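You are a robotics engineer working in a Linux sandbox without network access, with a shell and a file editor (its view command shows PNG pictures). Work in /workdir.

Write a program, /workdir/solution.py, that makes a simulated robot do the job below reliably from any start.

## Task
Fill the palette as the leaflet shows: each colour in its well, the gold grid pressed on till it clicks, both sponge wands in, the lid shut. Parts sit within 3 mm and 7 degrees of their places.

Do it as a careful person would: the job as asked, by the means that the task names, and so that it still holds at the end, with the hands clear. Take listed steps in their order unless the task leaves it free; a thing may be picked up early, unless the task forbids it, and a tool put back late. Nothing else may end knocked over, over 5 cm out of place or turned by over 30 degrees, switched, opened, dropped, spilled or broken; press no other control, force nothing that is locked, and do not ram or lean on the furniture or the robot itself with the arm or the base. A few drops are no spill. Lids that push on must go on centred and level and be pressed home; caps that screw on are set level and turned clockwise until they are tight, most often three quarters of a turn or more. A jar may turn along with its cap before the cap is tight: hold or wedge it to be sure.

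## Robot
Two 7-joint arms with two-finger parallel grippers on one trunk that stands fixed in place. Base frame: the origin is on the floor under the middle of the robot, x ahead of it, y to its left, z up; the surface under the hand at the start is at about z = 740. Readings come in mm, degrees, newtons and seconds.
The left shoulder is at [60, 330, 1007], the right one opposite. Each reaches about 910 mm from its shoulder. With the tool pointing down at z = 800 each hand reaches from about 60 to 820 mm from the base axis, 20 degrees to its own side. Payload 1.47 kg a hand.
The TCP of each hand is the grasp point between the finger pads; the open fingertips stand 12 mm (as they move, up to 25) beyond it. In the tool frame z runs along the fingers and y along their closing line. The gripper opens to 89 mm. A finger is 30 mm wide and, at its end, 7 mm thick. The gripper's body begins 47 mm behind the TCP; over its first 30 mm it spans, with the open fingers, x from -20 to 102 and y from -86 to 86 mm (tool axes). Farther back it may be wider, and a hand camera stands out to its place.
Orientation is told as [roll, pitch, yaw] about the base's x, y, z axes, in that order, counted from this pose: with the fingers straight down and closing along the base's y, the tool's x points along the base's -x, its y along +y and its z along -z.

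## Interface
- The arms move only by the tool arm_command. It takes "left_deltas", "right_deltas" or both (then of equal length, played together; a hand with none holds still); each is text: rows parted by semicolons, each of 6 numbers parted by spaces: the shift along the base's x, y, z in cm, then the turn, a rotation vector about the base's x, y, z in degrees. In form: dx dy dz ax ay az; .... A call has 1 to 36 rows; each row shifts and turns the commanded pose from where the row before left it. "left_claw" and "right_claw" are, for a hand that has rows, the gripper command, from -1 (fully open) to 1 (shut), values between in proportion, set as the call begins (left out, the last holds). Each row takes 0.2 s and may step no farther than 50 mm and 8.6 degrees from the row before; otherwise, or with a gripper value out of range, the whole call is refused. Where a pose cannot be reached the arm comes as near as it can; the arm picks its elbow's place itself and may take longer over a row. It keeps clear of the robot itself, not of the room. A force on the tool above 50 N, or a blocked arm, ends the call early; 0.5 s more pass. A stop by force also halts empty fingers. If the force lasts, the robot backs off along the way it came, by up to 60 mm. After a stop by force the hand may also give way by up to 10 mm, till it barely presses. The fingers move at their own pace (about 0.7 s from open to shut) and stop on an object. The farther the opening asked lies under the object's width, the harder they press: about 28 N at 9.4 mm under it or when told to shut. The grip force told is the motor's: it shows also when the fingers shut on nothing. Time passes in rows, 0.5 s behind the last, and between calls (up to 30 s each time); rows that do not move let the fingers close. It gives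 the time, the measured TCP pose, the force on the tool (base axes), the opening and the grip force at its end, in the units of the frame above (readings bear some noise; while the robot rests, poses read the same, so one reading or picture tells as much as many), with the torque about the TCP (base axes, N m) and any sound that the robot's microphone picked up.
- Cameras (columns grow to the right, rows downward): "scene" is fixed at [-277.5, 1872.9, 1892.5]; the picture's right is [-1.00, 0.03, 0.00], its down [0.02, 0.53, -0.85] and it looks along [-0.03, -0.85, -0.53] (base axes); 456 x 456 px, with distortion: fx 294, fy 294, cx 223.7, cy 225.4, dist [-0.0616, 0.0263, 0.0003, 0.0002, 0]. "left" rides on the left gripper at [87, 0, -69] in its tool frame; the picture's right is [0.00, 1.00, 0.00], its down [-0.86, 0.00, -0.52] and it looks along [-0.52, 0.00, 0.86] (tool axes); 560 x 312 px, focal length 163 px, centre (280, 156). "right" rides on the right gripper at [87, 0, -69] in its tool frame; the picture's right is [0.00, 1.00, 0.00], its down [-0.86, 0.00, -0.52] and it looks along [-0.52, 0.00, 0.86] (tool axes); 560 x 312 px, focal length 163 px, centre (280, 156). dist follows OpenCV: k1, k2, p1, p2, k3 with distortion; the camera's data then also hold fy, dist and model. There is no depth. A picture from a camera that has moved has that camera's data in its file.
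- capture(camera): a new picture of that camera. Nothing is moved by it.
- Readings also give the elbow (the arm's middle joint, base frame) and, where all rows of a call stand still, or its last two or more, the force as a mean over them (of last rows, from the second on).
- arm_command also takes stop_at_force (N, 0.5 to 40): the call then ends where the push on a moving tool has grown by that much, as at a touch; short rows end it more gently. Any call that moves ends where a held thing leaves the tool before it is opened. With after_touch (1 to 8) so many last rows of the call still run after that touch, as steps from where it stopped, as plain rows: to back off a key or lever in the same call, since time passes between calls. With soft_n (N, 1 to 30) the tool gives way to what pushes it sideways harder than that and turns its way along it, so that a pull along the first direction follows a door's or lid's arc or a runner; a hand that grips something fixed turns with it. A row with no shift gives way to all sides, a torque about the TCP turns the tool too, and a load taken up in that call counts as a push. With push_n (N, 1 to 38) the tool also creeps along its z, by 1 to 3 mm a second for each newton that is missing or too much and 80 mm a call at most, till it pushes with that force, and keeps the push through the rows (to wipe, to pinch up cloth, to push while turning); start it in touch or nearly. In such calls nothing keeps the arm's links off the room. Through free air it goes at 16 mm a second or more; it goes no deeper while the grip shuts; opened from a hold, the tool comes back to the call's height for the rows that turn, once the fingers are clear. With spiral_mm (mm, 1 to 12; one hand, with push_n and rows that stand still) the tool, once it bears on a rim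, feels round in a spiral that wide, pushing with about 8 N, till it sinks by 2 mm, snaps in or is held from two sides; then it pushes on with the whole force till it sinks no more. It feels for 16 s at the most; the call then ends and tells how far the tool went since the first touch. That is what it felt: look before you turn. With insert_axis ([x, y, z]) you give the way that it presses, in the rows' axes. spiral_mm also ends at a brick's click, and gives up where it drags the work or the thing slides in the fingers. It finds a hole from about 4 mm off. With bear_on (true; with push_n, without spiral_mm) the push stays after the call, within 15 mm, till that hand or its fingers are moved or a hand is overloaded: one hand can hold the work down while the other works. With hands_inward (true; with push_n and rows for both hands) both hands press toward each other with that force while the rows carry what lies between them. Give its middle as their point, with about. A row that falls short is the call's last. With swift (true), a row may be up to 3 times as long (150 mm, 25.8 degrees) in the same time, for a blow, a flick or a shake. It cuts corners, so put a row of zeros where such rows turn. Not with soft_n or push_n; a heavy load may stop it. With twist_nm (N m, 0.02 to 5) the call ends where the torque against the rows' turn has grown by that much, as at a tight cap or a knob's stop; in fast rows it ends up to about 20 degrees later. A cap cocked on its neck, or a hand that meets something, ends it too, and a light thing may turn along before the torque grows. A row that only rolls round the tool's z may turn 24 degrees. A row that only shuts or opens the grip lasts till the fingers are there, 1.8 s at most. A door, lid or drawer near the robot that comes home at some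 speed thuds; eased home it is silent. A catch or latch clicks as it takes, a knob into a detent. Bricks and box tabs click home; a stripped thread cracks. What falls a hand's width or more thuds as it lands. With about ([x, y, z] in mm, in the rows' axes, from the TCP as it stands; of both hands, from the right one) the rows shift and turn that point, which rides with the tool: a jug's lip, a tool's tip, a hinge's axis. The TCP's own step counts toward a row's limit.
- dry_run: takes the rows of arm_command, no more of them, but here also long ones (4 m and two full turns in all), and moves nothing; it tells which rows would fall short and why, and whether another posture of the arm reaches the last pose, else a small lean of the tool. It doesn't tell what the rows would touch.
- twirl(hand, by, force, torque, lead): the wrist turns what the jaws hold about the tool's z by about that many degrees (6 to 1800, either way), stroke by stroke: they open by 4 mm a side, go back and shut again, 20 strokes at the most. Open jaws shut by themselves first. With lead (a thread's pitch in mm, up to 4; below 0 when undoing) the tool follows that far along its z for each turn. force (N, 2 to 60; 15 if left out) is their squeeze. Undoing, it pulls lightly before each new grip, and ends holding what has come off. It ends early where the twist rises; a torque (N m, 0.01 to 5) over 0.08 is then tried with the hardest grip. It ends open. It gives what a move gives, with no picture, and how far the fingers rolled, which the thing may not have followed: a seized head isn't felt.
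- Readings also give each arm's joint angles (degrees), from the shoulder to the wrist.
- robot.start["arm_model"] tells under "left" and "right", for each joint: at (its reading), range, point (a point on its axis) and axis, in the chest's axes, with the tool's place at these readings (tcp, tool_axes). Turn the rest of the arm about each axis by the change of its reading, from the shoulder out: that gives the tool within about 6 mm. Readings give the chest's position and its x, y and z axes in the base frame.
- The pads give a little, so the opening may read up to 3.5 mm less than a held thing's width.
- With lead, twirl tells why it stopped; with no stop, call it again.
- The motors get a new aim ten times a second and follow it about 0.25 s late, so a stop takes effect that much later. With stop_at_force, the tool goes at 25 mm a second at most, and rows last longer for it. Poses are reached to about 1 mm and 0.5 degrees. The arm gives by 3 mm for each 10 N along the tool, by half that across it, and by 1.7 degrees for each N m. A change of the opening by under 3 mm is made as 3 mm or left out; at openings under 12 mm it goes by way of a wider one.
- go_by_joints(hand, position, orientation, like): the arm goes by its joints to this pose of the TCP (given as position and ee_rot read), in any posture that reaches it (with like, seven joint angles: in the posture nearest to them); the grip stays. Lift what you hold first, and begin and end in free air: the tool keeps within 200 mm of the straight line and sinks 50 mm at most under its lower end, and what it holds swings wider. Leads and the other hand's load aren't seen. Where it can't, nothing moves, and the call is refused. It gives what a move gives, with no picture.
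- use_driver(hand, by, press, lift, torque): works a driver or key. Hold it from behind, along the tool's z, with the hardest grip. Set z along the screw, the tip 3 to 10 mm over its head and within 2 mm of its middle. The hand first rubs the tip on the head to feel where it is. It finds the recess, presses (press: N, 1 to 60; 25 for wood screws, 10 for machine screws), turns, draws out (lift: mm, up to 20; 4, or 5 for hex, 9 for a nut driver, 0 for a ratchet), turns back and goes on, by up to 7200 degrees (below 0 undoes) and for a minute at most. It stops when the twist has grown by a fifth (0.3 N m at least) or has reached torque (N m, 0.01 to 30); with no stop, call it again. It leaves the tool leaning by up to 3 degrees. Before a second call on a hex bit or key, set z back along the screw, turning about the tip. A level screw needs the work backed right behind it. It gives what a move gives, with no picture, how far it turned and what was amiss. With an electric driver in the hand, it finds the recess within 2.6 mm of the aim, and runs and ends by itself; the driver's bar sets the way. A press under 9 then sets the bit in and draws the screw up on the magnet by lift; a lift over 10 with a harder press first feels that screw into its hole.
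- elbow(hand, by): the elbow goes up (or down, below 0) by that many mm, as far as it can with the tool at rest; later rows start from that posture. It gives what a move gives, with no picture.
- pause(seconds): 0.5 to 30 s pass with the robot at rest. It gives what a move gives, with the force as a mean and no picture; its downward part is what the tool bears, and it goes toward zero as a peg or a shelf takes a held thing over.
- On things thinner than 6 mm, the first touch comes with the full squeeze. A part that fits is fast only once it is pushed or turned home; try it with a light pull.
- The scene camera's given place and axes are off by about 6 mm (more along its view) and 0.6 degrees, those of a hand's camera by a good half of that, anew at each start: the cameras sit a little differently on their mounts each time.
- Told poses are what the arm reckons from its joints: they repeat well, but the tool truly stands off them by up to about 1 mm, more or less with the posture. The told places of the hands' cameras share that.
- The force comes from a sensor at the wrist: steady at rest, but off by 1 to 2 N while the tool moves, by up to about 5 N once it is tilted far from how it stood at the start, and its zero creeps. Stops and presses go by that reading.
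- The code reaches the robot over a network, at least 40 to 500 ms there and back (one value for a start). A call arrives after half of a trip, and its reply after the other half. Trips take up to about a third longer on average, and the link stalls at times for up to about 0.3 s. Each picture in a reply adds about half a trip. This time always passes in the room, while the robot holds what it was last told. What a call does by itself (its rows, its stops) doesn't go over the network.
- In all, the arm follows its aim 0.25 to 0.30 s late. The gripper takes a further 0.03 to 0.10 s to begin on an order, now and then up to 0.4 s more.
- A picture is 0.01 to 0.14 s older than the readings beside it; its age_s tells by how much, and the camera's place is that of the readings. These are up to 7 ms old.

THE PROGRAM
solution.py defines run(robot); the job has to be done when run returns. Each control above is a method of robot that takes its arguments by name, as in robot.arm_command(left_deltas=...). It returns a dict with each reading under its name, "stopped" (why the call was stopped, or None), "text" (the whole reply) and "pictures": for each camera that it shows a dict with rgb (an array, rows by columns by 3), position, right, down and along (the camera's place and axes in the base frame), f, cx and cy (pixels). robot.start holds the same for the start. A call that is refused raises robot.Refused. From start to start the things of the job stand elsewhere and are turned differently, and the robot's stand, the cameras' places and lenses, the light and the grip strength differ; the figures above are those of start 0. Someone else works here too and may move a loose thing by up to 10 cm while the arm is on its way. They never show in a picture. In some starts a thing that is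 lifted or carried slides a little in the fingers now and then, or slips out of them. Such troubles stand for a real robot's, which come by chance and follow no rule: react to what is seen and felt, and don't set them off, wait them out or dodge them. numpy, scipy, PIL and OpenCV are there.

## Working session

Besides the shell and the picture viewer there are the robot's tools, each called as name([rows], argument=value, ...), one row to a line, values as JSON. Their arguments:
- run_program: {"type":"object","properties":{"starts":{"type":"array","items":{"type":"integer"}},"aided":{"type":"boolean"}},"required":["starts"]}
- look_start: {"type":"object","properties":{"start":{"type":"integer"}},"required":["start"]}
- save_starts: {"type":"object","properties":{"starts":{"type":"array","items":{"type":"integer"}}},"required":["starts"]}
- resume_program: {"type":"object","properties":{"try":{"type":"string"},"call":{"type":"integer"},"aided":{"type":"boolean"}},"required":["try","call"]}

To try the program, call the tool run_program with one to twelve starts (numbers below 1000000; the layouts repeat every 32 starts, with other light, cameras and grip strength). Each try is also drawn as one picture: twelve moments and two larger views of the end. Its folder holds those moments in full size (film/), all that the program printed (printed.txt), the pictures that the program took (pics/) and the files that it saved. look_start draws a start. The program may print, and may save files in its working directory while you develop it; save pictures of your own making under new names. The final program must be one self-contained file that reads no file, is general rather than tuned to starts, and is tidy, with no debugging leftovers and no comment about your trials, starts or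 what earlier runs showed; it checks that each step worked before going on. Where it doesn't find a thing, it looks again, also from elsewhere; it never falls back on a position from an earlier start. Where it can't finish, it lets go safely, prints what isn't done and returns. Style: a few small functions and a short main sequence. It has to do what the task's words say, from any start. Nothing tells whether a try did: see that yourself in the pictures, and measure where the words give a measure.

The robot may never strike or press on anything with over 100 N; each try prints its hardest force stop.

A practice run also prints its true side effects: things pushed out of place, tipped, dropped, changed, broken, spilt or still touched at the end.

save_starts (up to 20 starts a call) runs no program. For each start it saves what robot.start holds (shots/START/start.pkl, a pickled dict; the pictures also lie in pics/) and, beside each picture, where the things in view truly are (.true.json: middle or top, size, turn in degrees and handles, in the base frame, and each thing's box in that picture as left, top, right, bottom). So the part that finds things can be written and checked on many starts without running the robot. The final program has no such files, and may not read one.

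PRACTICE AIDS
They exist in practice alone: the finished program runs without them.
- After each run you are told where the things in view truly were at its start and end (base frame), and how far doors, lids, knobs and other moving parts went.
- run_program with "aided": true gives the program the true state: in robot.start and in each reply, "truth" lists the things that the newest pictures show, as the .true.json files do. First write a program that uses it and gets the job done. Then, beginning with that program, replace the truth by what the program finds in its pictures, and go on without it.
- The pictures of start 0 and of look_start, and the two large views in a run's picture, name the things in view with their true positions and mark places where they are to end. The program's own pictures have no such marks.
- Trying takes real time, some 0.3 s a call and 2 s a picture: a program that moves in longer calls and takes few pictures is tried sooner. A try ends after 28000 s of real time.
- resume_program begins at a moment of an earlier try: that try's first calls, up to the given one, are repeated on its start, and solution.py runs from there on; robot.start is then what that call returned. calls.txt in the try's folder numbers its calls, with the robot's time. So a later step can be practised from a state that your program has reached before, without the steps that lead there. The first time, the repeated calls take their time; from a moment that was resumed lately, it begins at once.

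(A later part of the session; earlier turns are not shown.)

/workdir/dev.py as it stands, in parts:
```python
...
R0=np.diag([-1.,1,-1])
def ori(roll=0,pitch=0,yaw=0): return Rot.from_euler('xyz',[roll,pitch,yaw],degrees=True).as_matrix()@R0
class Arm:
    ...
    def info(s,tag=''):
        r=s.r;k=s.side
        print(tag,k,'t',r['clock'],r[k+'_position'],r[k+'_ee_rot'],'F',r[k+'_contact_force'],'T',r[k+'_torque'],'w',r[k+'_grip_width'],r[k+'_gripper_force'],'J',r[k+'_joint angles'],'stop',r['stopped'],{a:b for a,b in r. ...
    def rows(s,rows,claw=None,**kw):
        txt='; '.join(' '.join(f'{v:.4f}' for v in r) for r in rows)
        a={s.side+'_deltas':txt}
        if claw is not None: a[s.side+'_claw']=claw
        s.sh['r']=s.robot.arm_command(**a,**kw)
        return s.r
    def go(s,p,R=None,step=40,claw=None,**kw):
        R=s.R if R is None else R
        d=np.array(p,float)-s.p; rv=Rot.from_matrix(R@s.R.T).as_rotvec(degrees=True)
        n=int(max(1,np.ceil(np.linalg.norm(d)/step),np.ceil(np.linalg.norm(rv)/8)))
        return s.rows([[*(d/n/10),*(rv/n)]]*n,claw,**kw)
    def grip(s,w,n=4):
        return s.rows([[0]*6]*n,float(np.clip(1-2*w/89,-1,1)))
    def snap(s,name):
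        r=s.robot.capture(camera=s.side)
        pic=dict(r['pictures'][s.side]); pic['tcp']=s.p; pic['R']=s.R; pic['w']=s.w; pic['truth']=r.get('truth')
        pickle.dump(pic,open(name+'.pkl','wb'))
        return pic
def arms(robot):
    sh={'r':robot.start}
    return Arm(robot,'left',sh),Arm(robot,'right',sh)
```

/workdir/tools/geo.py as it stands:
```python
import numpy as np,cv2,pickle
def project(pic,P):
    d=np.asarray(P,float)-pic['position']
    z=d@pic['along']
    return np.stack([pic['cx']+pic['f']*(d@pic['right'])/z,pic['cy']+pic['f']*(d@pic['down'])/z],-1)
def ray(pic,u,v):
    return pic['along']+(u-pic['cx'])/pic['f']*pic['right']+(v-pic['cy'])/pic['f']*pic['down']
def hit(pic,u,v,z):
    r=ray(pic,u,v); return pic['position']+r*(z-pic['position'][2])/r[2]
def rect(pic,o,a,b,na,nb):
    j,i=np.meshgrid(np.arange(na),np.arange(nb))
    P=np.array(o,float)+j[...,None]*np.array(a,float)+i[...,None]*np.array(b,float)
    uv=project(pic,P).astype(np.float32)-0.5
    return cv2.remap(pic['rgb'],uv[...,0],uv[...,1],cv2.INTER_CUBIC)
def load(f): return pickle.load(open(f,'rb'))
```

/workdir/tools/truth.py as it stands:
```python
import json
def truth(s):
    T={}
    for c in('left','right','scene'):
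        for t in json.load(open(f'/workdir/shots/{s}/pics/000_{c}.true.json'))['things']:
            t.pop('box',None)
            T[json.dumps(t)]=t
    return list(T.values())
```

View /workdir/view/a.png

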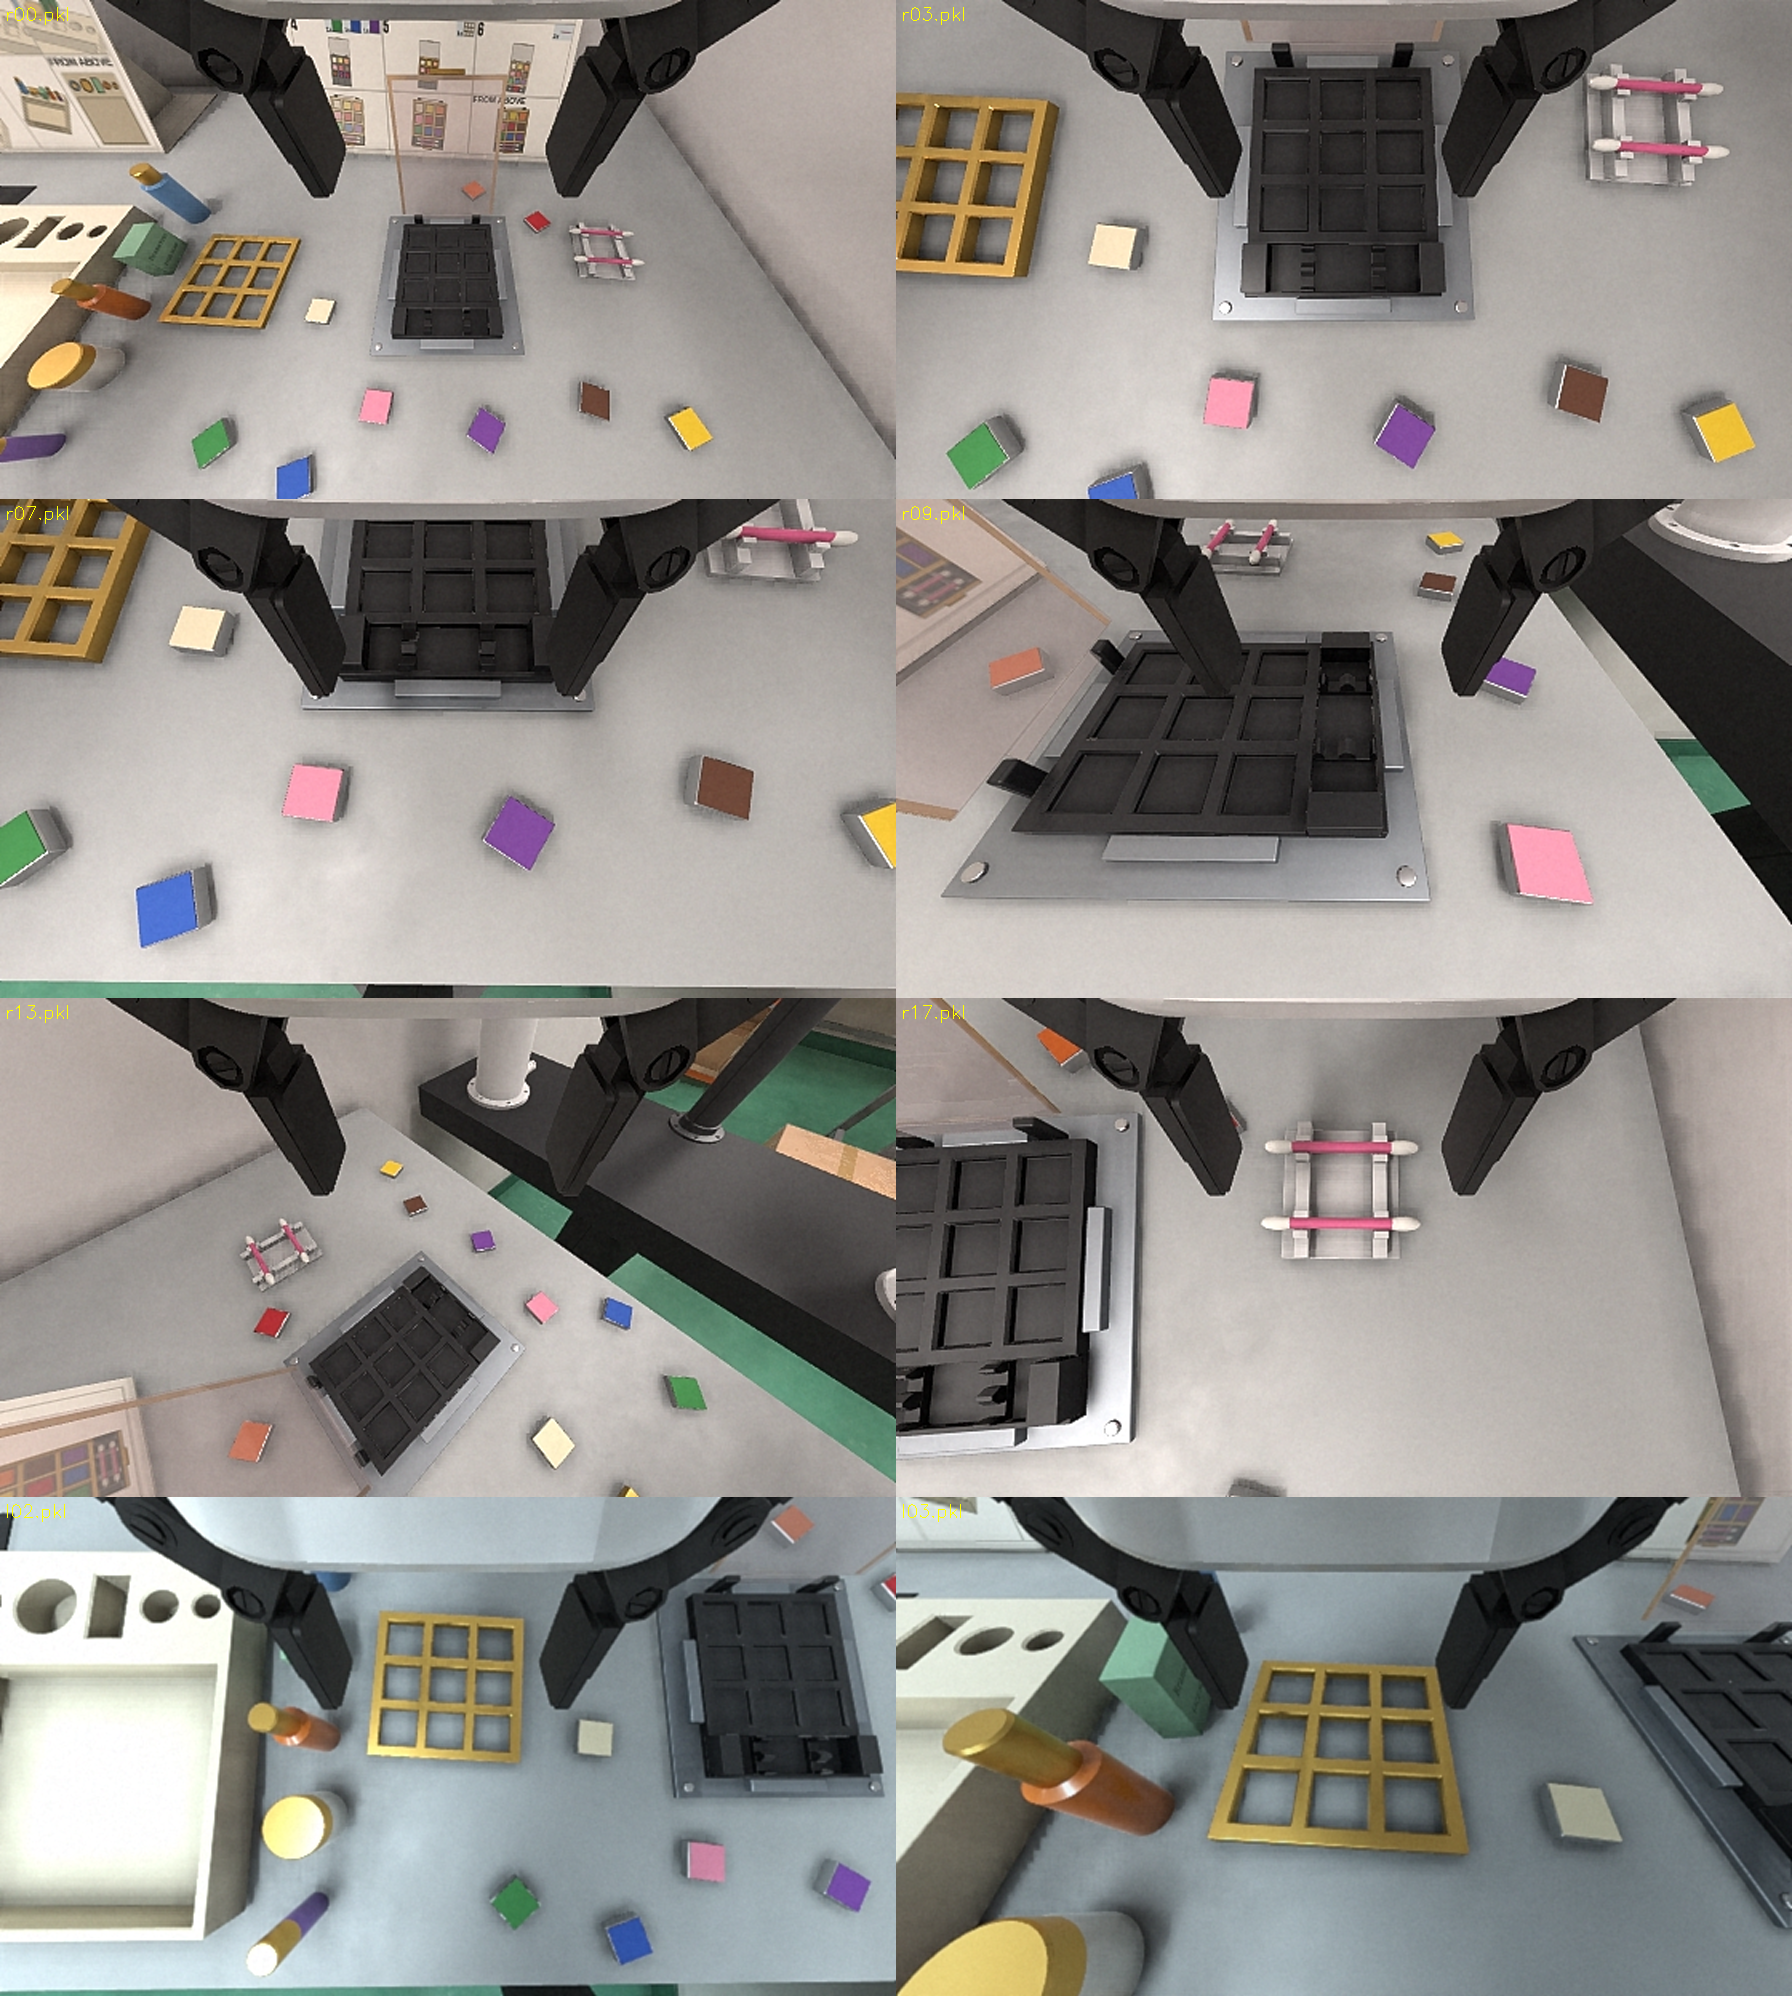

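```bash
cd /workdir; cat > tools/cal0.py <<'E'
import sys,glob; sys.path.insert(0,'/workdir/tools')
from geo import *
from truth import *
from scipy.optimize import least_squares
from scipy.spatial.transform import Rotation as Rot
from scipy.ndimage import map_coordinates
def corr(pic,x):
    A=np.array([pic['right'],pic['down'],pic['along']]).T
    B=A@Rot.from_rotvec(np.radians(x[3:6])).as_matrix()
    q=dict(pic); q['position']=pic['position']+A@x[:3]; q['right'],q['down'],q['along']=B.T
    if len(x)>6: q['f']=pic['f']+x[6]
    return q
def centroid(pic,c):
    uv=project(pic,c)
    if (c-pic['position'])@pic['along']<20 or not(15<uv[0]<545 and 15<uv[1]<297): return None
    im=rect(pic,c+[-35,-35,0],[0,.25,0],[.25,0,0],281,281).astype(float)
    col=np.median(im[130:150,130:150].reshape(-1,3),0)
    ch=col-col.mean()
    if np.linalg.norm(ch)<35: return None
    bg=np.median(im.reshape(-1,3),0); bg/=np.linalg.norm(bg)
    ch=col-(col@bg)*bg
    a=(im@ch)/(ch@ch)
    n,lab=cv2.connectedComponents((a>.5).astype(np.uint8))
    m=lab==lab[140,140]
    area=m.sum()/16
    if not 620<area<820: return None
    i,j=np.nonzero(m)
    P=c+[i.mean()*.25-35,j.mean()*.25-35,0]
    return project(pic,P),area
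def calib(files,s,focal=False):
    pans=[np.array(t['centre'])+[0,0,4] for t in truth(s) if 'pan' in t['name']]
    pics=[load(f) for f in files]
    x=np.zeros(7 if focal else 6)
    for it in range(2):
        obs=[(k,j,*o) for k,p in enumerate(pics) for j,c in enumerate(pans) if (o:=centroid(corr(p,x),c))]
        def res(y):
            x=y[:-18];d=y[-18:].reshape(9,2)
            return np.concatenate([project(corr(pics[k],x),pans[j]+[*d[j],0])-uv for k,j,uv,a in obs]+[d.ravel()*0.6])
        r=least_squares(res,np.r_[x,np.zeros(18)],loss='soft_l1',f_scale=.4); x=r.x[:-18]
    return x,r,obs
if __name__=='__main__':
  for h in 'rl':
    for focal in(0,1):
        x,r,obs=calib(sorted(glob.glob(f'runs/006_start6/{h}*.pkl')),6,focal)
        print(h,x.round(2),len(obs),'rms',r.fun[:-18].std(),np.sqrt(np.median([o[3] for o in obs])),r.x[-18:].round(1))
    e=r.fun[:-18].reshape(-1,2)
    for k in sorted(set(o[0] for o in obs)):
        m=[o[0]==k for o in obs]; print(k,sum(m),e[m].mean(0).round(2),e[m].std(0).round(2))
E
python3 tools/cal0.py
```

```text
r [-1.12 -1.22  3.44 -0.31 -0.04 -0.01] 86 rms 0.23763562426119963 25.936822280302575 [ 0.1 -1.2 -0.6 -1.4 -0.9 -2.6  0.2 -1.1 -0.9 -1.7 -1.2 -0.8  0.3 -1.3
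  0.5 -0.8 -0.6 -1.1]
r [-1.13 -1.15  3.01 -0.3  -0.03 -0.02  0.48] 86 rms 0.21780862058789072 25.922360039163102 [ 0.  -1.3 -0.5 -1.4 -1.  -2.5  0.2 -1.2 -1.  -1.7 -1.2 -0.8  0.3 -1.4
  0.5 -0.8 -0.6 -1.1]
0 7 [-0.01  0.18] [0.13 0.03]
1 7 [0.11 0.04] [0.12 0.13]
2 7 [-0.2  -0.17] [0.12 0.07]
3 6 [-0.11 -0.04] [0.09 0.1 ]
4 4 [0.42 0.11] [0.32 0.16]
5 1 [ 0.01 -0.1 ] [0. 0.]
6 2 [ 0.43 -0.13] [0.23 0.07]
7 5 [-0.09  0.09] [0.19 0.1 ]
8 4 [ 0.15 -0.03] [0.08 0.04]
9 3 [-0.15 -0.22] [0.07 0.12]
10 2 [-0.15 -0.04] [0.09 0.04]
11 3 [-0.38 -0.07] [0.42 0.05]
12 7 [ 0.02 -0.02] [0.08 0.14]
13 7 [ 0.36 -0.04] [0.29 0.08]
14 5 [0.03 0.05] [0.08 0.06]
15 4 [0.19 0.24] [0.06 0.18]
16 1 [ 0.22 -0.01] [0. 0.]
18 3 [-0.25  0.17] [0.08 0.15]
19 3 [ 0.05 -0.19] [0.07 0.15]
20 5 [-0.14  0.03] [0.08 0.11]
l [-0.22  4.73 -2.43  0.13 -0.28  0.16] 25 rms 0.21286790525486746 25.924168260524773 [ 0.  -0.  -0.4 -0.9 -0.5 -0.4 -0.4 -0.  -0.6  0.2 -0.  -0.  -0.5 -0.4
 -0.5  0.2 -1.   0.1]
l [-0.22  4.39 -3.47  0.05 -0.29  0.18  0.72] 26 rms 0.22971436654659197 25.924168260524773 [ 0.  -0.  -0.5 -0.9 -0.9 -0.3 -0.4 -0.  -0.6  0.1  0.  -0.  -0.5 -0.4
 -0.6  0.2 -1.2  0. ]
0 1 [ 0.14 -0.11] [0. 0.]
1 1 [-0.18 -0.1 ] [0. 0.]
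2 5 [-0.11  0.23] [0.09 0.21]
3 1 [ 0.31 -0.24] [0. 0.]
4 1 [ 0.26 -0.15] [0. 0.]
5 2 [ 0.02 -0.13] [0.   0.15]
6 4 [ 0.1  -0.32] [0.11 0.12]
7 5 [0.15 0.32] [0.09 0.1 ]
8 4 [-0.17  0.04] [0.11 0.14]
9 2 [-0.2  -0.24] [0.03 0.1 ]
```

```bash
cd /workdir; cat > tools/m1.py <<'E'
import sys; sys.path.insert(0,'tools')
from cal0 import *
xr=np.array([-1.12,-1.22,3.44,-0.31,-0.04,-0.01]); xl=np.array([-0.22,4.73,-2.43,0.13,-0.28,0.16])
def top(n,c,z,half=100,s=.22,g=0.55):
    p=corr(load(f'runs/006_start6/{n}.pkl'),xr if n[0]=='r' else xl)
    N=int(2*half/s)
    im=rect(p,[c[0]+half,c[1]+half,z],[0,-s,0],[-s,0,0],N,N)
    im=(255*np.clip(im/255.*(2.2 if g<.6 else 1),0,1)**(g+.3)).astype(np.uint8)
    for k in range(-half,half,10):
        K=int((half-k)/s)
        cv2.line(im,(K,0),(K,12),(0,255,0),1);cv2.line(im,(0,K),(12,K),(0,255,0),1)
        cv2.putText(im,str(k),(K-10,24),0,.35,(255,0,0));cv2.putText(im,str(k),(14,K+4),0,.35,(255,0,0))
        for j in range(-half,half,10): cv2.circle(im,(K,int((half-j)/s)),1,(0,255,0),-1)
    return im
if __name__=='__main__':
  c=[521.7,-71.3]
  cv2.imwrite('view/a.png',np.vstack([np.hstack([top('r03',c,752),top('r09',c,752)]),np.hstack([top('r04',c,752),top('l03',[517.6,199],748,g=.7)])])[...,::-1])
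E
python3 tools/m1.py
```

```text
(no output)
```

View /workdir/view/a.png

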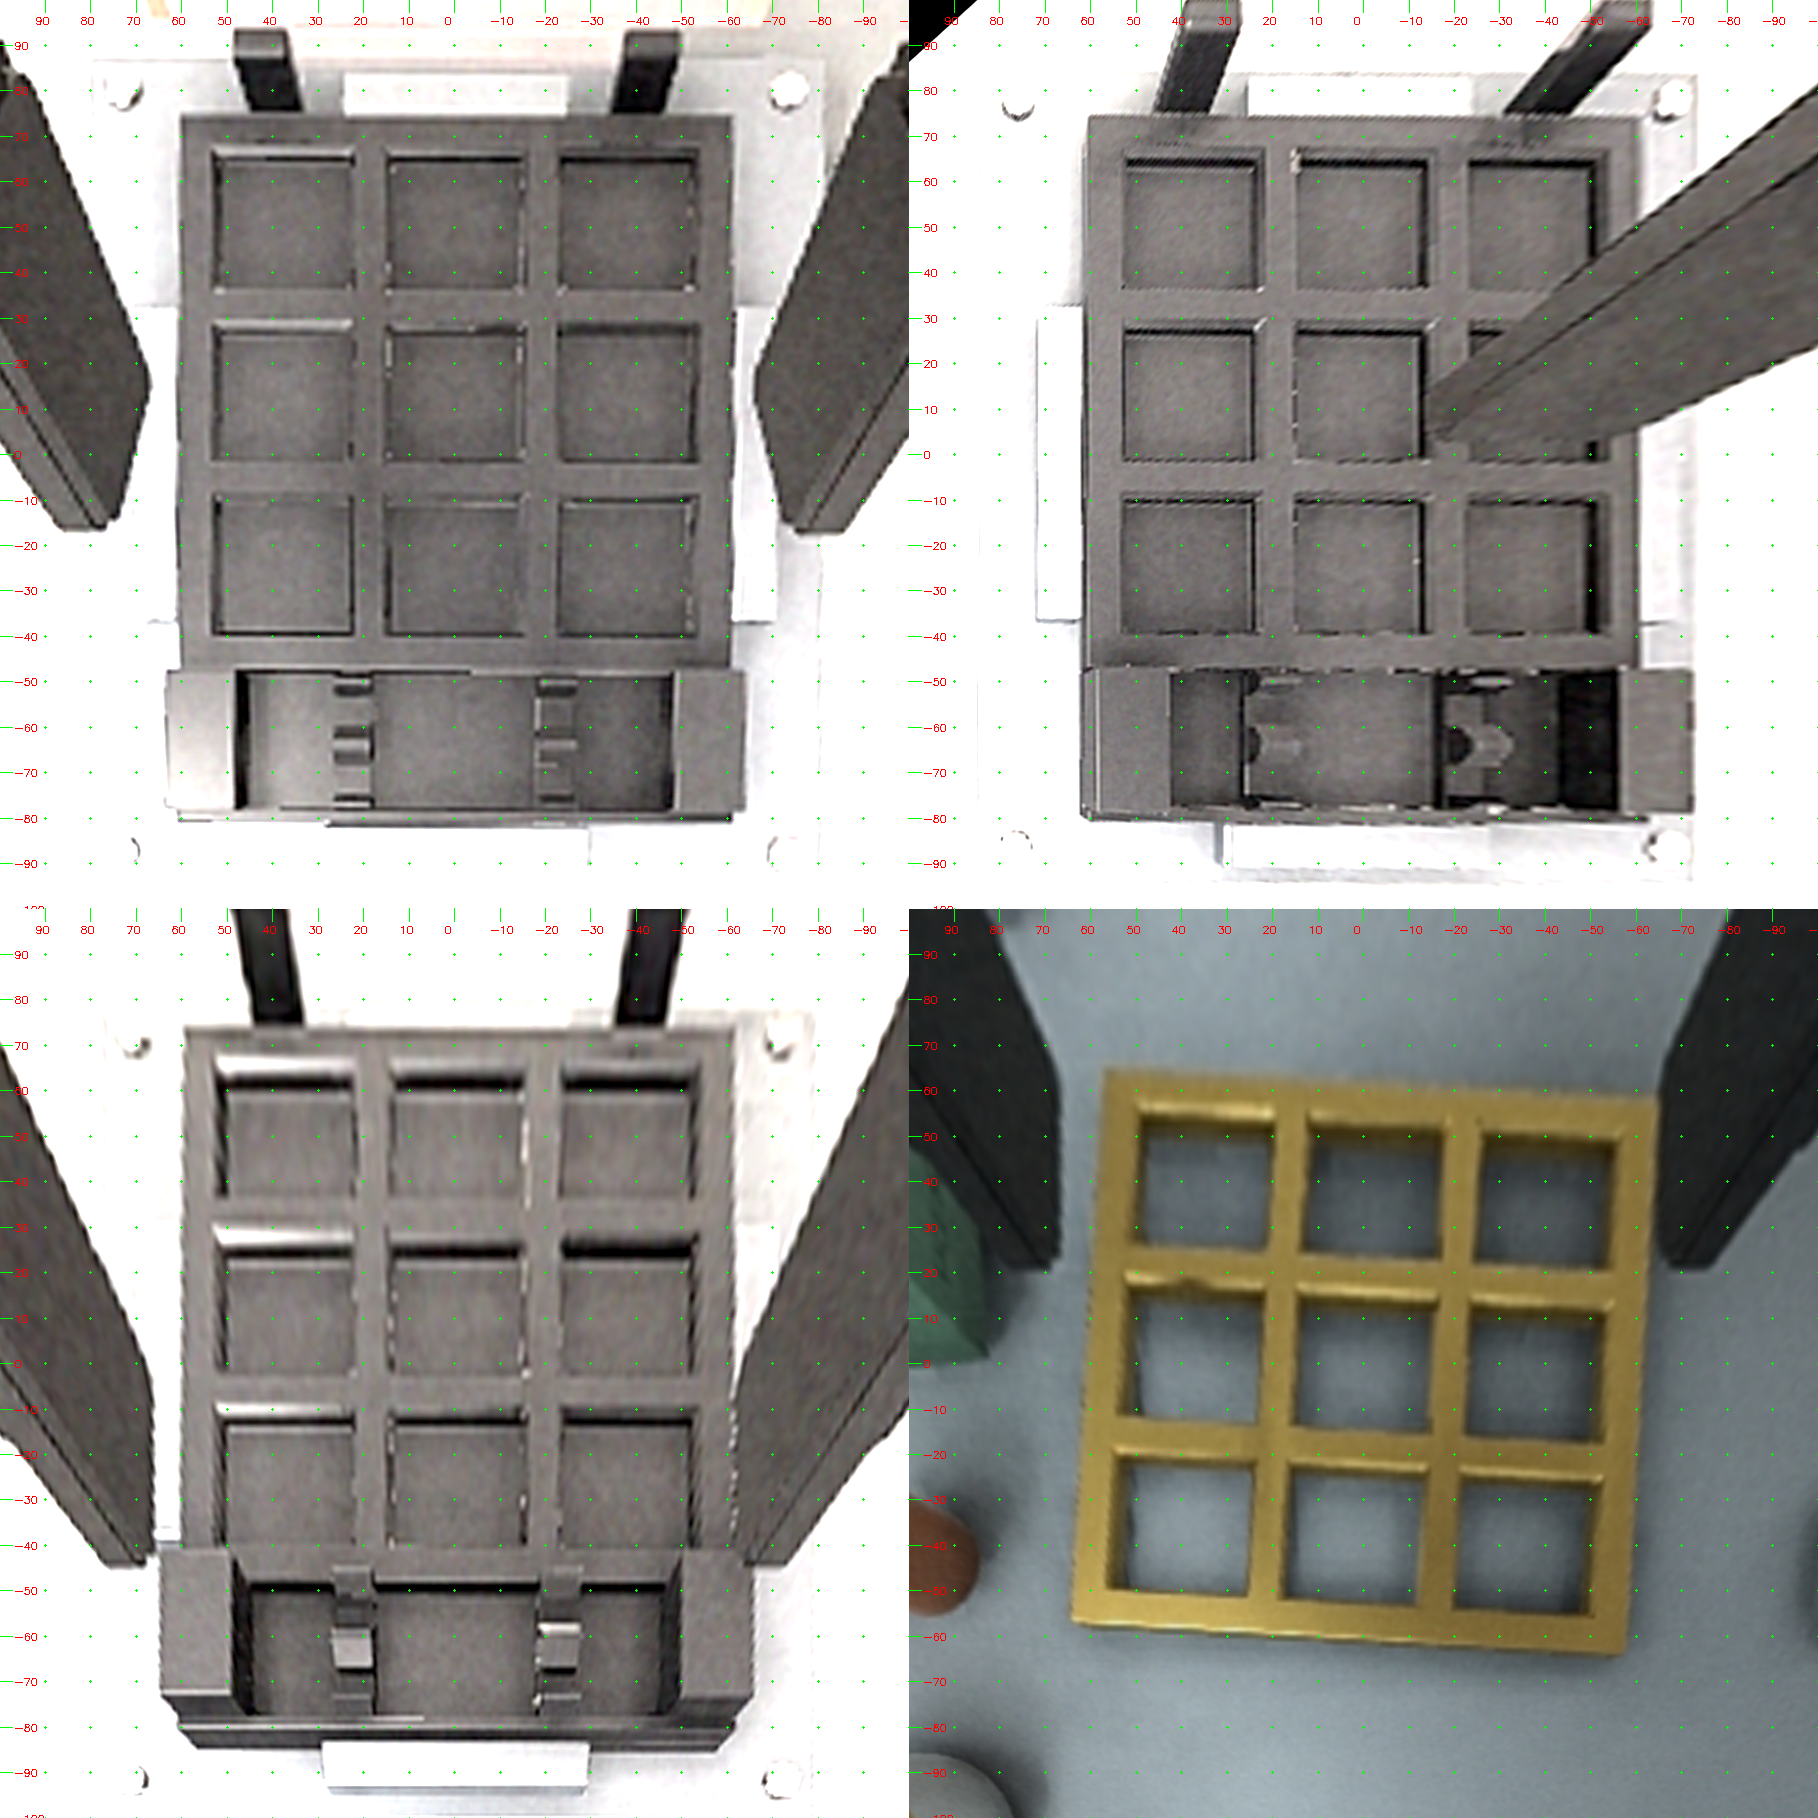

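```bash
cd /workdir; python3 - <<'E'
import sys; sys.path.insert(0,'tools')
from m1 import *
c=[521.7+13.5,-71.3]
def side(n,y):
    p=corr(load(f'runs/006_start6/{n}.pkl'),xr if n[0]=='r' else xl)
    s=.08
    im=rect(p,[c[0]-50,c[1]+y,768],[-s,0,0],[0,0,-s],650,350)
    im=(255*np.clip(im/255.*2.8,0,1)).astype(np.uint8)
    for k in range(-50,-102,-2):
        K=int((-50-k)/s)
        if k%10==0: cv2.putText(im,str(k),(K-10,14),0,.4,(255,0,0))
        for z in range(740,768,2):
            cv2.circle(im,(K,int((768-z)/s)),1+(k%10==0 and z%10==0),(0,255,0),-1)
            if k==-50: cv2.putText(im,str(z),(0,int((768-z)/s)),0,.4,(255,0,0))
    return im
a=np.vstack([np.hstack([side('r09',-18),side('r09',26)]),np.hstack([side('r11',-18),side('r11',26)]),np.hstack([side('r10',-18),side('l09',18)])])
b=np.hstack([top('r17',[557.5,-278.7],755,55,110/650.,.7),top('r18',[557.5,-278.7],755,55,110/650.,.7)])
cv2.imwrite('view/a.png',np.vstack([a,b[:,:1300]])[...,::-1])
E
```

```text
(no output)
```

View /workdir/view/a.png

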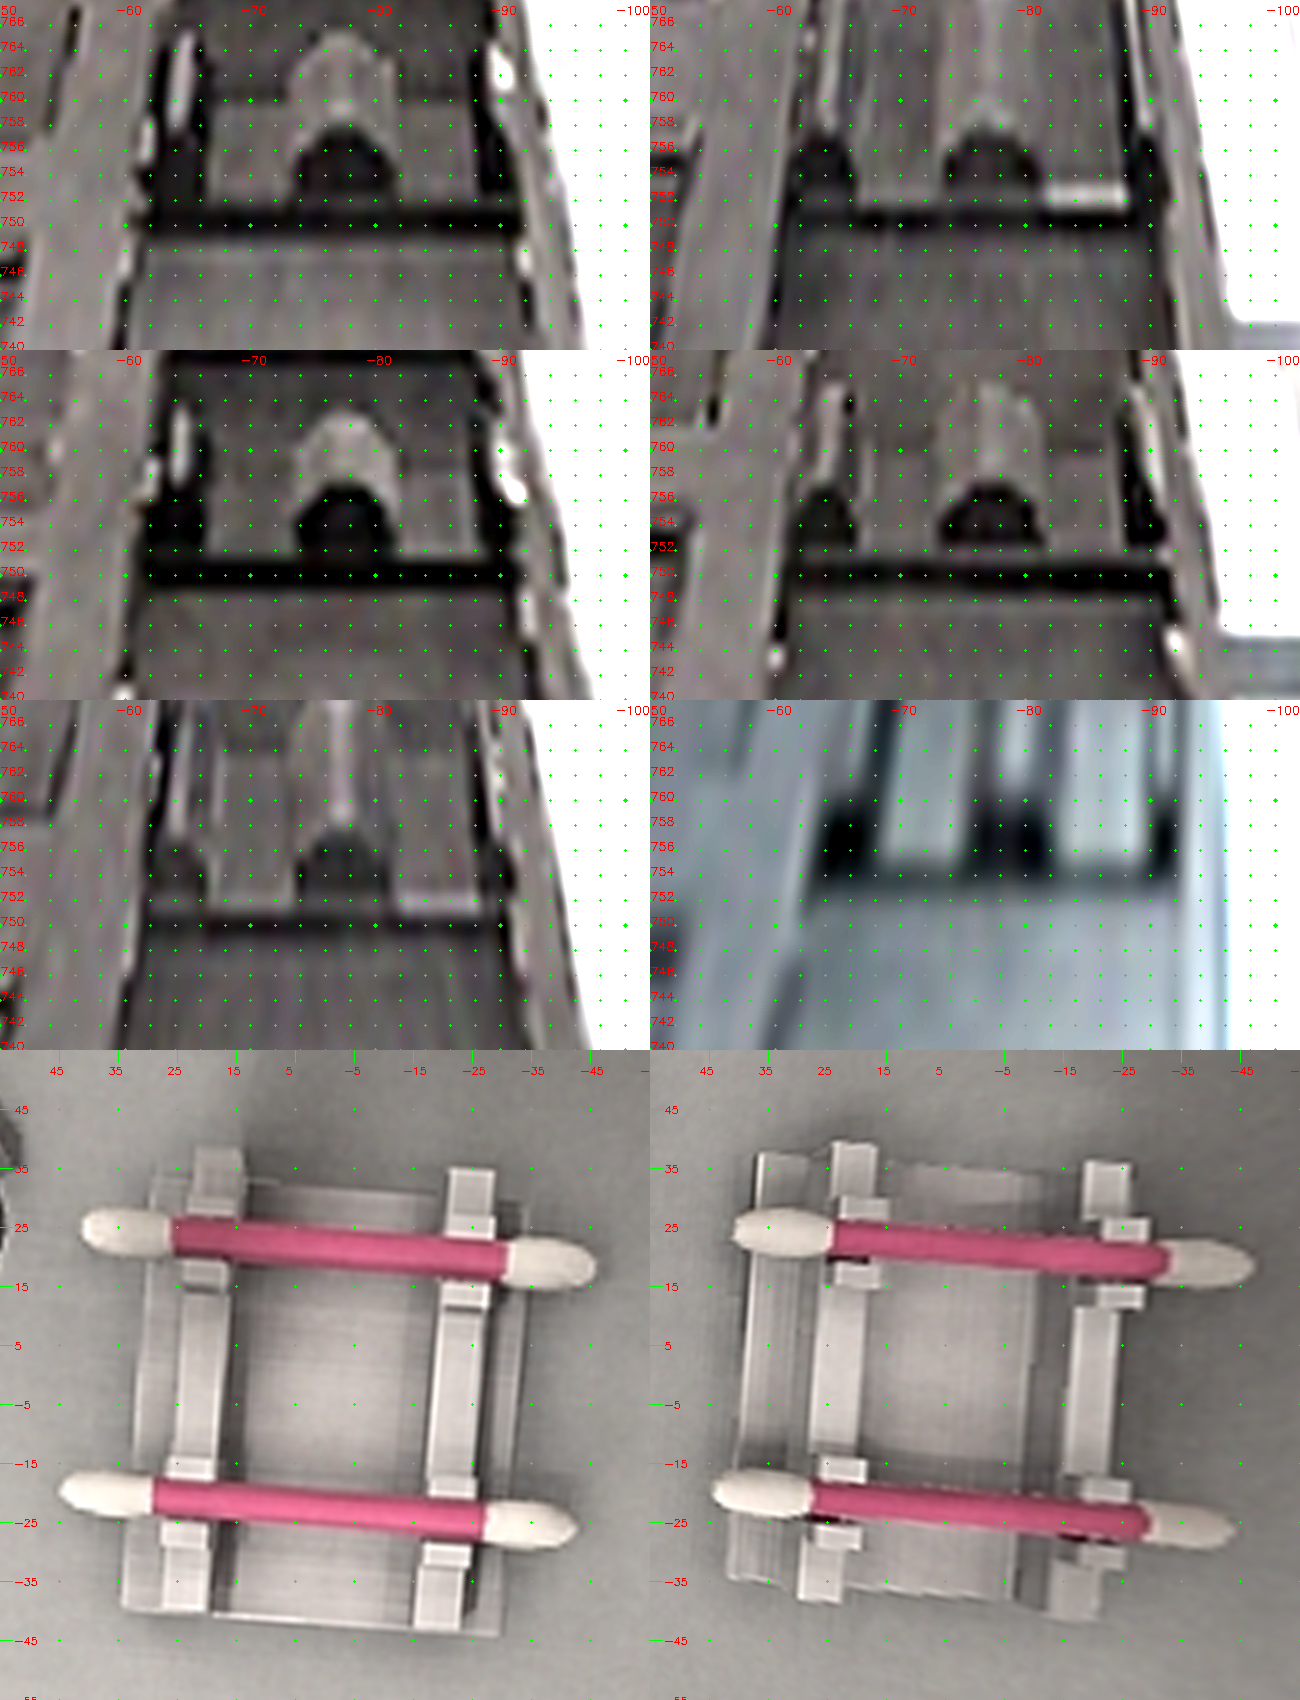

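```bash
cd /workdir; python3 - <<'E'
import pickle
for s in range(32):
    d=pickle.load(open(f'shots/{s}/start.pkl','rb'))
    print(s,d['left_joint angles'],d['right_joint angles'],d['right_elbow'])
E
sed -n 15,17p runs/006_start6/printed.txt; sed -n 43,50p runs/006_start6/calls.txt
```

```text
0 [27.5, -4.8, 2.7, 112.0, 0.2, 72.8, -149.9] [-47.6, -35.4, 40.8, 127.9, 22.6, 81.1, 163.8] [-7.0, -204.8, 1269.1]
1 [29.1, 2.8, 6.4, 106.7, -0.5, 70.4, -144.5] [-58.2, -39.2, 34.7, 125.3, 21.0, 88.4, 149.5] [5.1, -185.1, 1260.9]
2 [33.1, -7.9, 7.6, 110.2, 1.1, 77.6, -139.5] [-56.9, -50.2, 43.9, 127.1, 32.2, 93.2, 156.9] [-19.0, -142.0, 1224.0]
3 [58.1, -10.9, -28.0, 111.2, -5.0, 78.5, -148.3] [20.5, -19.5, -9.0, 130.5, -3.3, 68.9, -167.0] [16.9, -354.8, 1300.0]
4 [35.9, -7.7, 5.0, 105.4, 0.7, 82.2, -139.2] [45.0, -26.4, -35.8, 130.7, -16.0, 72.0, -162.8] [17.0, -417.0, 1287.9]
5 [28.9, 1.0, 5.1, 110.5, -0.1, 68.5, -145.9] [20.0, -27.0, -4.7, 128.2, -2.2, 78.7, -163.8] [-19.8, -363.8, 1291.9]
6 [45.3, -12.0, -18.8, 124.6, -4.2, 66.8, -151.5] [51.5, -11.0, -35.9, 119.2, -6.7, 69.9, -161.4] [74.9, -360.1, 1302.9]
7 [32.7, -9.5, 7.1, 111.3, 1.1, 78.0, -140.7] [-70.8, -27.6, 43.6, 120.8, 18.9, 80.4, 146.1] [60.9, -222.1, 1284.0]
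8 [27.9, -1.5, 3.6, 116.8, 0.1, 64.7, -148.4] [-67.4, -64.4, 55.2, 136.4, 47.8, 92.4, 147.1] [3.0, -81.2, 1161.0]
9 [60.7, -19.9, -21.5, 119.5, -7.3, 79.2, -138.3] [21.8, -31.4, 4.0, 139.1, 2.2, 72.3, -155.5] [-41.8, -366.9, 1284.0]
10 [26.6, 7.7, 13.2, 90.1, -1.8, 82.5, -140.0] [-57.2, -62.0, 26.7, 144.0, 23.4, 94.8, 138.3] [-48.0, -117.9, 1185.9]
11 [35.5, -9.1, 4.8, 112.7, 0.8, 76.1, -140.0] [-66.1, -23.4, 47.3, 124.9, 17.8, 72.3, 153.2] [61.2, -238.0, 1290.1]
12 [40.5, -7.5, 1.0, 111.8, 0.2, 75.7, -138.5] [-93.0, -26.2, 69.1, 105.5, 24.5, 84.9, 151.4] [115.0, -219.8, 1278.1]
13 [28.6, -3.3, 2.6, 110.8, 0.2, 72.4, -148.8] [-60.1, -37.7, 45.2, 128.2, 26.0, 81.3, 154.1] [18.0, -182.0, 1260.9]
14 [82.9, -31.0, -48.4, 119.3, -22.8, 83.0, -138.1] [46.3, -16.7, -21.0, 123.8, -6.2, 72.0, -152.0] [47.9, -370.1, 1302.0]
15 [27.2, -3.5, 3.3, 117.0, 0.2, 66.6, -149.5] [-70.9, -33.1, 49.6, 120.2, 24.8, 83.3, 150.5] [55.0, -192.9, 1270.9]
16 [77.5, -18.6, -46.2, 120.4, -13.9, 73.2, -143.2] [43.2, -17.7, -18.4, 121.6, -5.7, 75.3, -153.0] [40.9, -371.2, 1301.1]
17 [23.4, 4.4, 13.1, 107.9, -1.1, 67.8, -143.1] [-53.6, -32.2, 41.5, 131.4, 21.5, 74.8, 157.6] [14.9, -211.0, 1276.0]
18 [28.4, 10.6, 13.0, 100.9, -2.5, 68.7, -137.9] [-57.4, -40.0, 33.9, 128.1, 21.1, 87.0, 148.7] [0.9, -184.0, 1259.9]
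19 [26.5, 1.4, 7.5, 112.7, -0.2, 65.9, -146.1] [-55.1, -48.1, 42.4, 125.2, 30.2, 93.7, 158.3] [-21.1, -152.1, 1231.1]
20 [40.0, -13.2, -13.6, 116.8, -3.2, 76.0, -152.4] [-63.9, -36.2, 51.9, 121.9, 27.9, 83.3, 158.3] [31.8, -180.0, 1262.1]
21 [14.3, 18.8, 25.1, 80.7, -7.9, 82.3, -140.7] [-62.3, -36.1, 37.4, 121.1, 21.0, 89.0, 149.0] [24.1, -192.0, 1268.1]
22 [29.2, -1.5, 3.5, 106.7, 0.1, 74.7, -147.3] [47.8, -10.5, -33.5, 123.4, -6.3, 65.6, -162.6] [75.0, -357.0, 1303.0]
23 [24.9, 0.7, 4.4, 96.5, -0.1, 82.7, -150.7] [-93.6, -22.5, 76.4, 116.4, 23.2, 70.8, 153.6] [117.1, -233.0, 1282.0]
24 [27.3, -4.5, 2.8, 115.2, 0.3, 69.4, -150.1] [-65.8, -36.2, 58.6, 125.9, 31.1, 77.0, 159.3] [39.2, -173.9, 1260.2]
25 [30.2, 9.7, 10.9, 97.0, -1.9, 73.5, -138.5] [-73.3, -19.0, 50.8, 125.7, 15.8, 67.4, 149.6] [80.9, -257.1, 1295.2]
26 [48.1, -7.8, -19.7, 122.8, -2.9, 64.6, -150.3] [43.2, -17.0, -18.1, 121.0, -5.4, 75.2, -152.8] [43.0, -368.1, 1302.1]
27 [28.0, -1.9, 3.4, 116.8, 0.1, 65.1, -148.6] [-87.3, -28.5, 65.9, 104.9, 25.8, 87.8, 154.5] [101.9, -207.0, 1275.0]
28 [32.6, -8.5, 7.6, 107.2, 1.1, 81.2, -140.0] [-66.0, -38.6, 55.7, 128.6, 31.9, 77.8, 155.5] [35.0, -165.8, 1253.9]
29 [50.8, -17.1, -12.7, 117.2, -3.8, 79.6, -140.7] [27.9, -22.1, -8.3, 126.3, -3.2, 75.7, -159.0] [8.9, -366.0, 1298.1]
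30 [33.2, -7.0, -4.1, 114.0, -0.6, 72.9, -150.6] [45.5, -12.1, -31.2, 120.9, -6.6, 69.6, -162.9] [67.0, -361.1, 1302.9]
31 [40.0, -9.7, -12.6, 121.6, -2.3, 67.9, -151.6] [19.8, -24.6, -3.2, 127.3, -1.4, 77.4, -162.8] [-8.9, -358.2, 1295.0]
14 right t 49.8 [481.9, -70.2, 970.3] [0.1, -0.2, -60.3] F [0.0, 0.3, 0.1] T [-0.05, 0.01, 0.0] w 88.8 0.2 J [82.1, 7.6, -52.8, 110.7, 6.5, 64.7, -92.8] stop None {}
15 right t 53.4 [482.7, -221.6, 969.0] [0.1, 0.1, -29.6] F [-0.1, 0.3, 0.3] T [-0.04, -0.03, 0.0] w 88.8 0.0 J [77.0, -12.7, -59.0, 123.3, -11.9, 63.9, -126.5] stop None {}
16 right t 58.4 [557.3, -277.5, 800.9] [-0.1, 0.0, -4.2] F [0.1, 0.2, 0.1] T [-0.02, 0.01, -0.01] w 88.8 0.0 J [19.7, 20.3, -14.0, 121.2, 7.5, 39.3, -175.1] stop None {}
43 45.8 s capture
44 48.8 s arm_command
45 49.8 s arm_command
46 50.1 s capture
47 52.4 s arm_command
48 53.4 s arm_command
49 53.8 s capture
50 56.6 s arm_command
```

```bash
cd /workdir; cat >> dev.py <<'E'
class Kin:
    def __init__(s,start,side):
        m=start['arm_model'][side]; C=np.array(start['chest axes']).T; c=np.array(start['chest position'])
        s.q0=np.array(m['at']); s.lim=np.array(m['range']); s.pt=np.array(m['point'])@C.T+c; s.ax=np.array(m['axis'])@C.T
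        s.ax/=np.linalg.norm(s.ax,axis=1)[:,None]
        s.tcp=C@m['tcp']+c; s.R=C@np.array(m['tool_axes']).T; s.sign=1 if side=='left' else -1
    def fk(s,q):
        R=np.eye(3);t=np.zeros(3);P=[];A=[]
        M=Rot.from_rotvec(s.ax*np.radians(q-s.q0)[:,None]).as_matrix()
        for i in range(7):
            P.append(R@s.pt[i]+t);A.append(R@s.ax[i])
            t=t+R@(s.pt[i]-M[i]@s.pt[i]);R=R@M[i]
        return R@s.tcp+t,R@s.R,np.array(P),np.array(A)
    def ik(s,p,R,out=90):
        p=np.array(p,float);d=p-200*R[:,2]-s.pt[0]; az=np.degrees(np.arctan2(d[1],d[0]))
        n=s.sign*np.array([-d[1],d[0],0])/np.hypot(d[0],d[1])
        yaw=np.degrees(np.arctan2(R[0,1]*-1,R[1,1]))
        q=np.array([-s.sign*az-35,35,40,110,-25,55,0.]); q[6]=(s.sign*(yaw-az)+20)%360-180
        for it in range(60):
            t,Q,P,A=s.fk(q)
            e=np.r_[p-t,200*Rot.from_matrix(R@Q.T).as_rotvec(),0.05*(out-(P[3]-P[0])@n)]
            J=np.vstack([np.cross(A,t-P).T,200*A.T,0.05*np.cross(A,P[3]-P)@n*(np.arange(7)<3)])
            dq=np.degrees(np.linalg.solve(J.T@J+4*np.eye(7),J.T@e))
            q=q+dq*min(1,20/np.abs(dq).max())
            if np.abs(dq).max()<.02:break
        q[6]=(q[6]+180)%360-180
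        return q,np.linalg.norm(e[:6]),it
def rpy(R): return Rot.from_matrix(R@R0).as_euler('xyz',degrees=True).tolist()
def joints(A,p,R):
    q,e,_=Kin(A.robot.start,A.side).ik(p,R)
    A.sh['r']=A.robot.go_by_joints(hand=A.side,position=[float(v) for v in p],orientation=rpy(R),like=q.round(2).tolist())
    print('like',q.round(1),e)
def thing(r,name): return [t for t in r.get('truth',[]) if t['name']==name]
E
python3 - <<'E'
from dev import *
import time
np.set_printoptions(suppress=True,linewidth=150)
d=pickle.load(open('shots/6/start.pkl','rb'))
K=Kin(d,'right'); print(K.fk(np.array([74.9, 23.3, -42.4, 125.4, 24.7, 39.7, -74.9]))[:2])
for side,sg in(('right',1),('left',-1)):
  K=Kin(d,side)
  for p,o in [([400,-300,1030],(0,0,-10)),([673,-32,780],(0,0,0)),([460,-70,780],(0,0,-90)),([250,-200,770],(0,0,0)),([460,182,770],(0,0,0)),([778,-110,770],(0,0,0)),([778,-110,770],(0,-20,20)),([700,-480,770],(0,0,-30))]:
    t=time.time();q,e,it=K.ik(np.array(p)*[1,sg,1],ori(o[0],o[1],o[2]*sg)); print(p,o,q.round(),round(e,1),it,round(time.time()-t,3),K.fk(q)[2][3].round())
E
cat > solution.py <<'E'
import sys,time,os; sys.path.insert(0,'/workdir')
from dev import *
def run(robot):
    L,R=arms(robot)
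    joints(L,[350,330,1030],ori(0,0,10)); L.info()
    joints(R,[400,-250,1030],ori(0,0,-10)); R.info()
    piv=np.array([601,-70,762.])
    def at(a,r,off=0):
        a=np.radians(a); return piv+r*np.array([-np.cos(a),0,np.sin(a)])+off*np.array([np.sin(a),0,np.cos(a)])
    def lid(n):
        p=R.snap(n); print(n,[t['now'] for t in p['truth'] if 'lid' in t['name']])
    R.grip(0)
    R.go([690,-70,1000],ori(0,0,0)); R.info()
    tip=np.array([0,0,25])
    R.go(at(112,150,22)+tip,ori()); R.info(); lid('a')
    for a in (100,92,85,75):
        R.go(at(a,150,17)+tip,ori(),step=4); R.info(str(a)); 
        R.rows([[0]*6]*4); lid(f'p{a}')
    R.go(R.p+[0,0,60],ori()); robot.pause(seconds=3); lid('z')
    print(R.r['text'])
E
```

```text
(array([460.96425669, -69.04593892, 794.94804956]), array([[-0.00587202,  0.99999188, -0.00103825],
       [ 0.99999142,  0.0058768 , -0.00046005],
       [-0.00046295, -0.00103338, -1.00000469]]))
[400, -300, 1030] (0, 0, -10) [-138.   32.  151.  132.  -15.   77. -150.] 0.0 9 0.003 [  -8. -426. 1280.]
[673, -32, 780] (0, 0, 0) [  -1.   67.   51.   62.  -50.   71. -134.] 0.0 9 0.002 [ 343. -292. 1091.]
[460, -70, 780] (0, 0, -90) [-12.  27.  45. 126. -31.  39. -35.] 0.0 4 0.001 [ 230. -327. 1252.]
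[250, -200, 770] (0, 0, 0) [-110.   26.  131.  175.  -42.   30. -118.] 0.0 9 0.002 [  63. -437. 1285.]
[460, 182, 770] (0, 0, 0) [  25.   57.   40.   77.  -38.   60. -108.] 0.0 6 0.001 [ 287. -186. 1134.]
[778, -110, 770] (0, 0, 0) [  -0.   89.   90.   33.  -90.   90. -147.] 26.4 59 0.009 [ 353. -280. 1011.]
[778, -110, 770] (0, -20, 20) [  -9.   67.   43.   66.  -53.   44. -159.] 0.0 8 0.002 [ 347. -338. 1086.]
[700, -480, 770] (0, 0, -30) [ -40.   59.   42.   74.  -40.   62. -144.] 0.0 6 0.001 [ 291. -477. 1125.]
[400, -300, 1030] (0, 0, -10) [-138.   32.  150.  132.  -15.   77. -150.] 0.0 9 0.002 [  -8.  426. 1280.]
[673, -32, 780] (0, 0, 0) [  -1.   67.   52.   62.  -50.   71. -134.] 0.0 9 0.002 [ 343.  292. 1091.]
[460, -70, 780] (0, 0, -90) [-12.  27.  45. 125. -31.  39. -35.] 0.0 4 0.001 [ 229.  327. 1251.]
[250, -200, 770] (0, 0, 0) [-110.   26.  130.  175.  -42.   30. -118.] 0.0 9 0.002 [  63.  437. 1285.]
[460, 182, 770] (0, 0, 0) [  25.   57.   40.   77.  -38.   60. -108.] 0.0 6 0.001 [ 287.  186. 1134.]
[778, -110, 770] (0, 0, 0) [  -0.   89.   90.   33.  -90.   90. -147.] 26.7 59 0.009 [ 353.  280. 1011.]
[778, -110, 770] (0, -20, 20) [  -9.   67.   43.   66.  -53.   44. -159.] 0.0 8 0.002 [ 347.  338. 1085.]
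[700, -480, 770] (0, 0, -30) [ -40.   59.   42.   74.  -40.   62. -143.] 0.0 6 0.001 [ 290.  476. 1125.]
```

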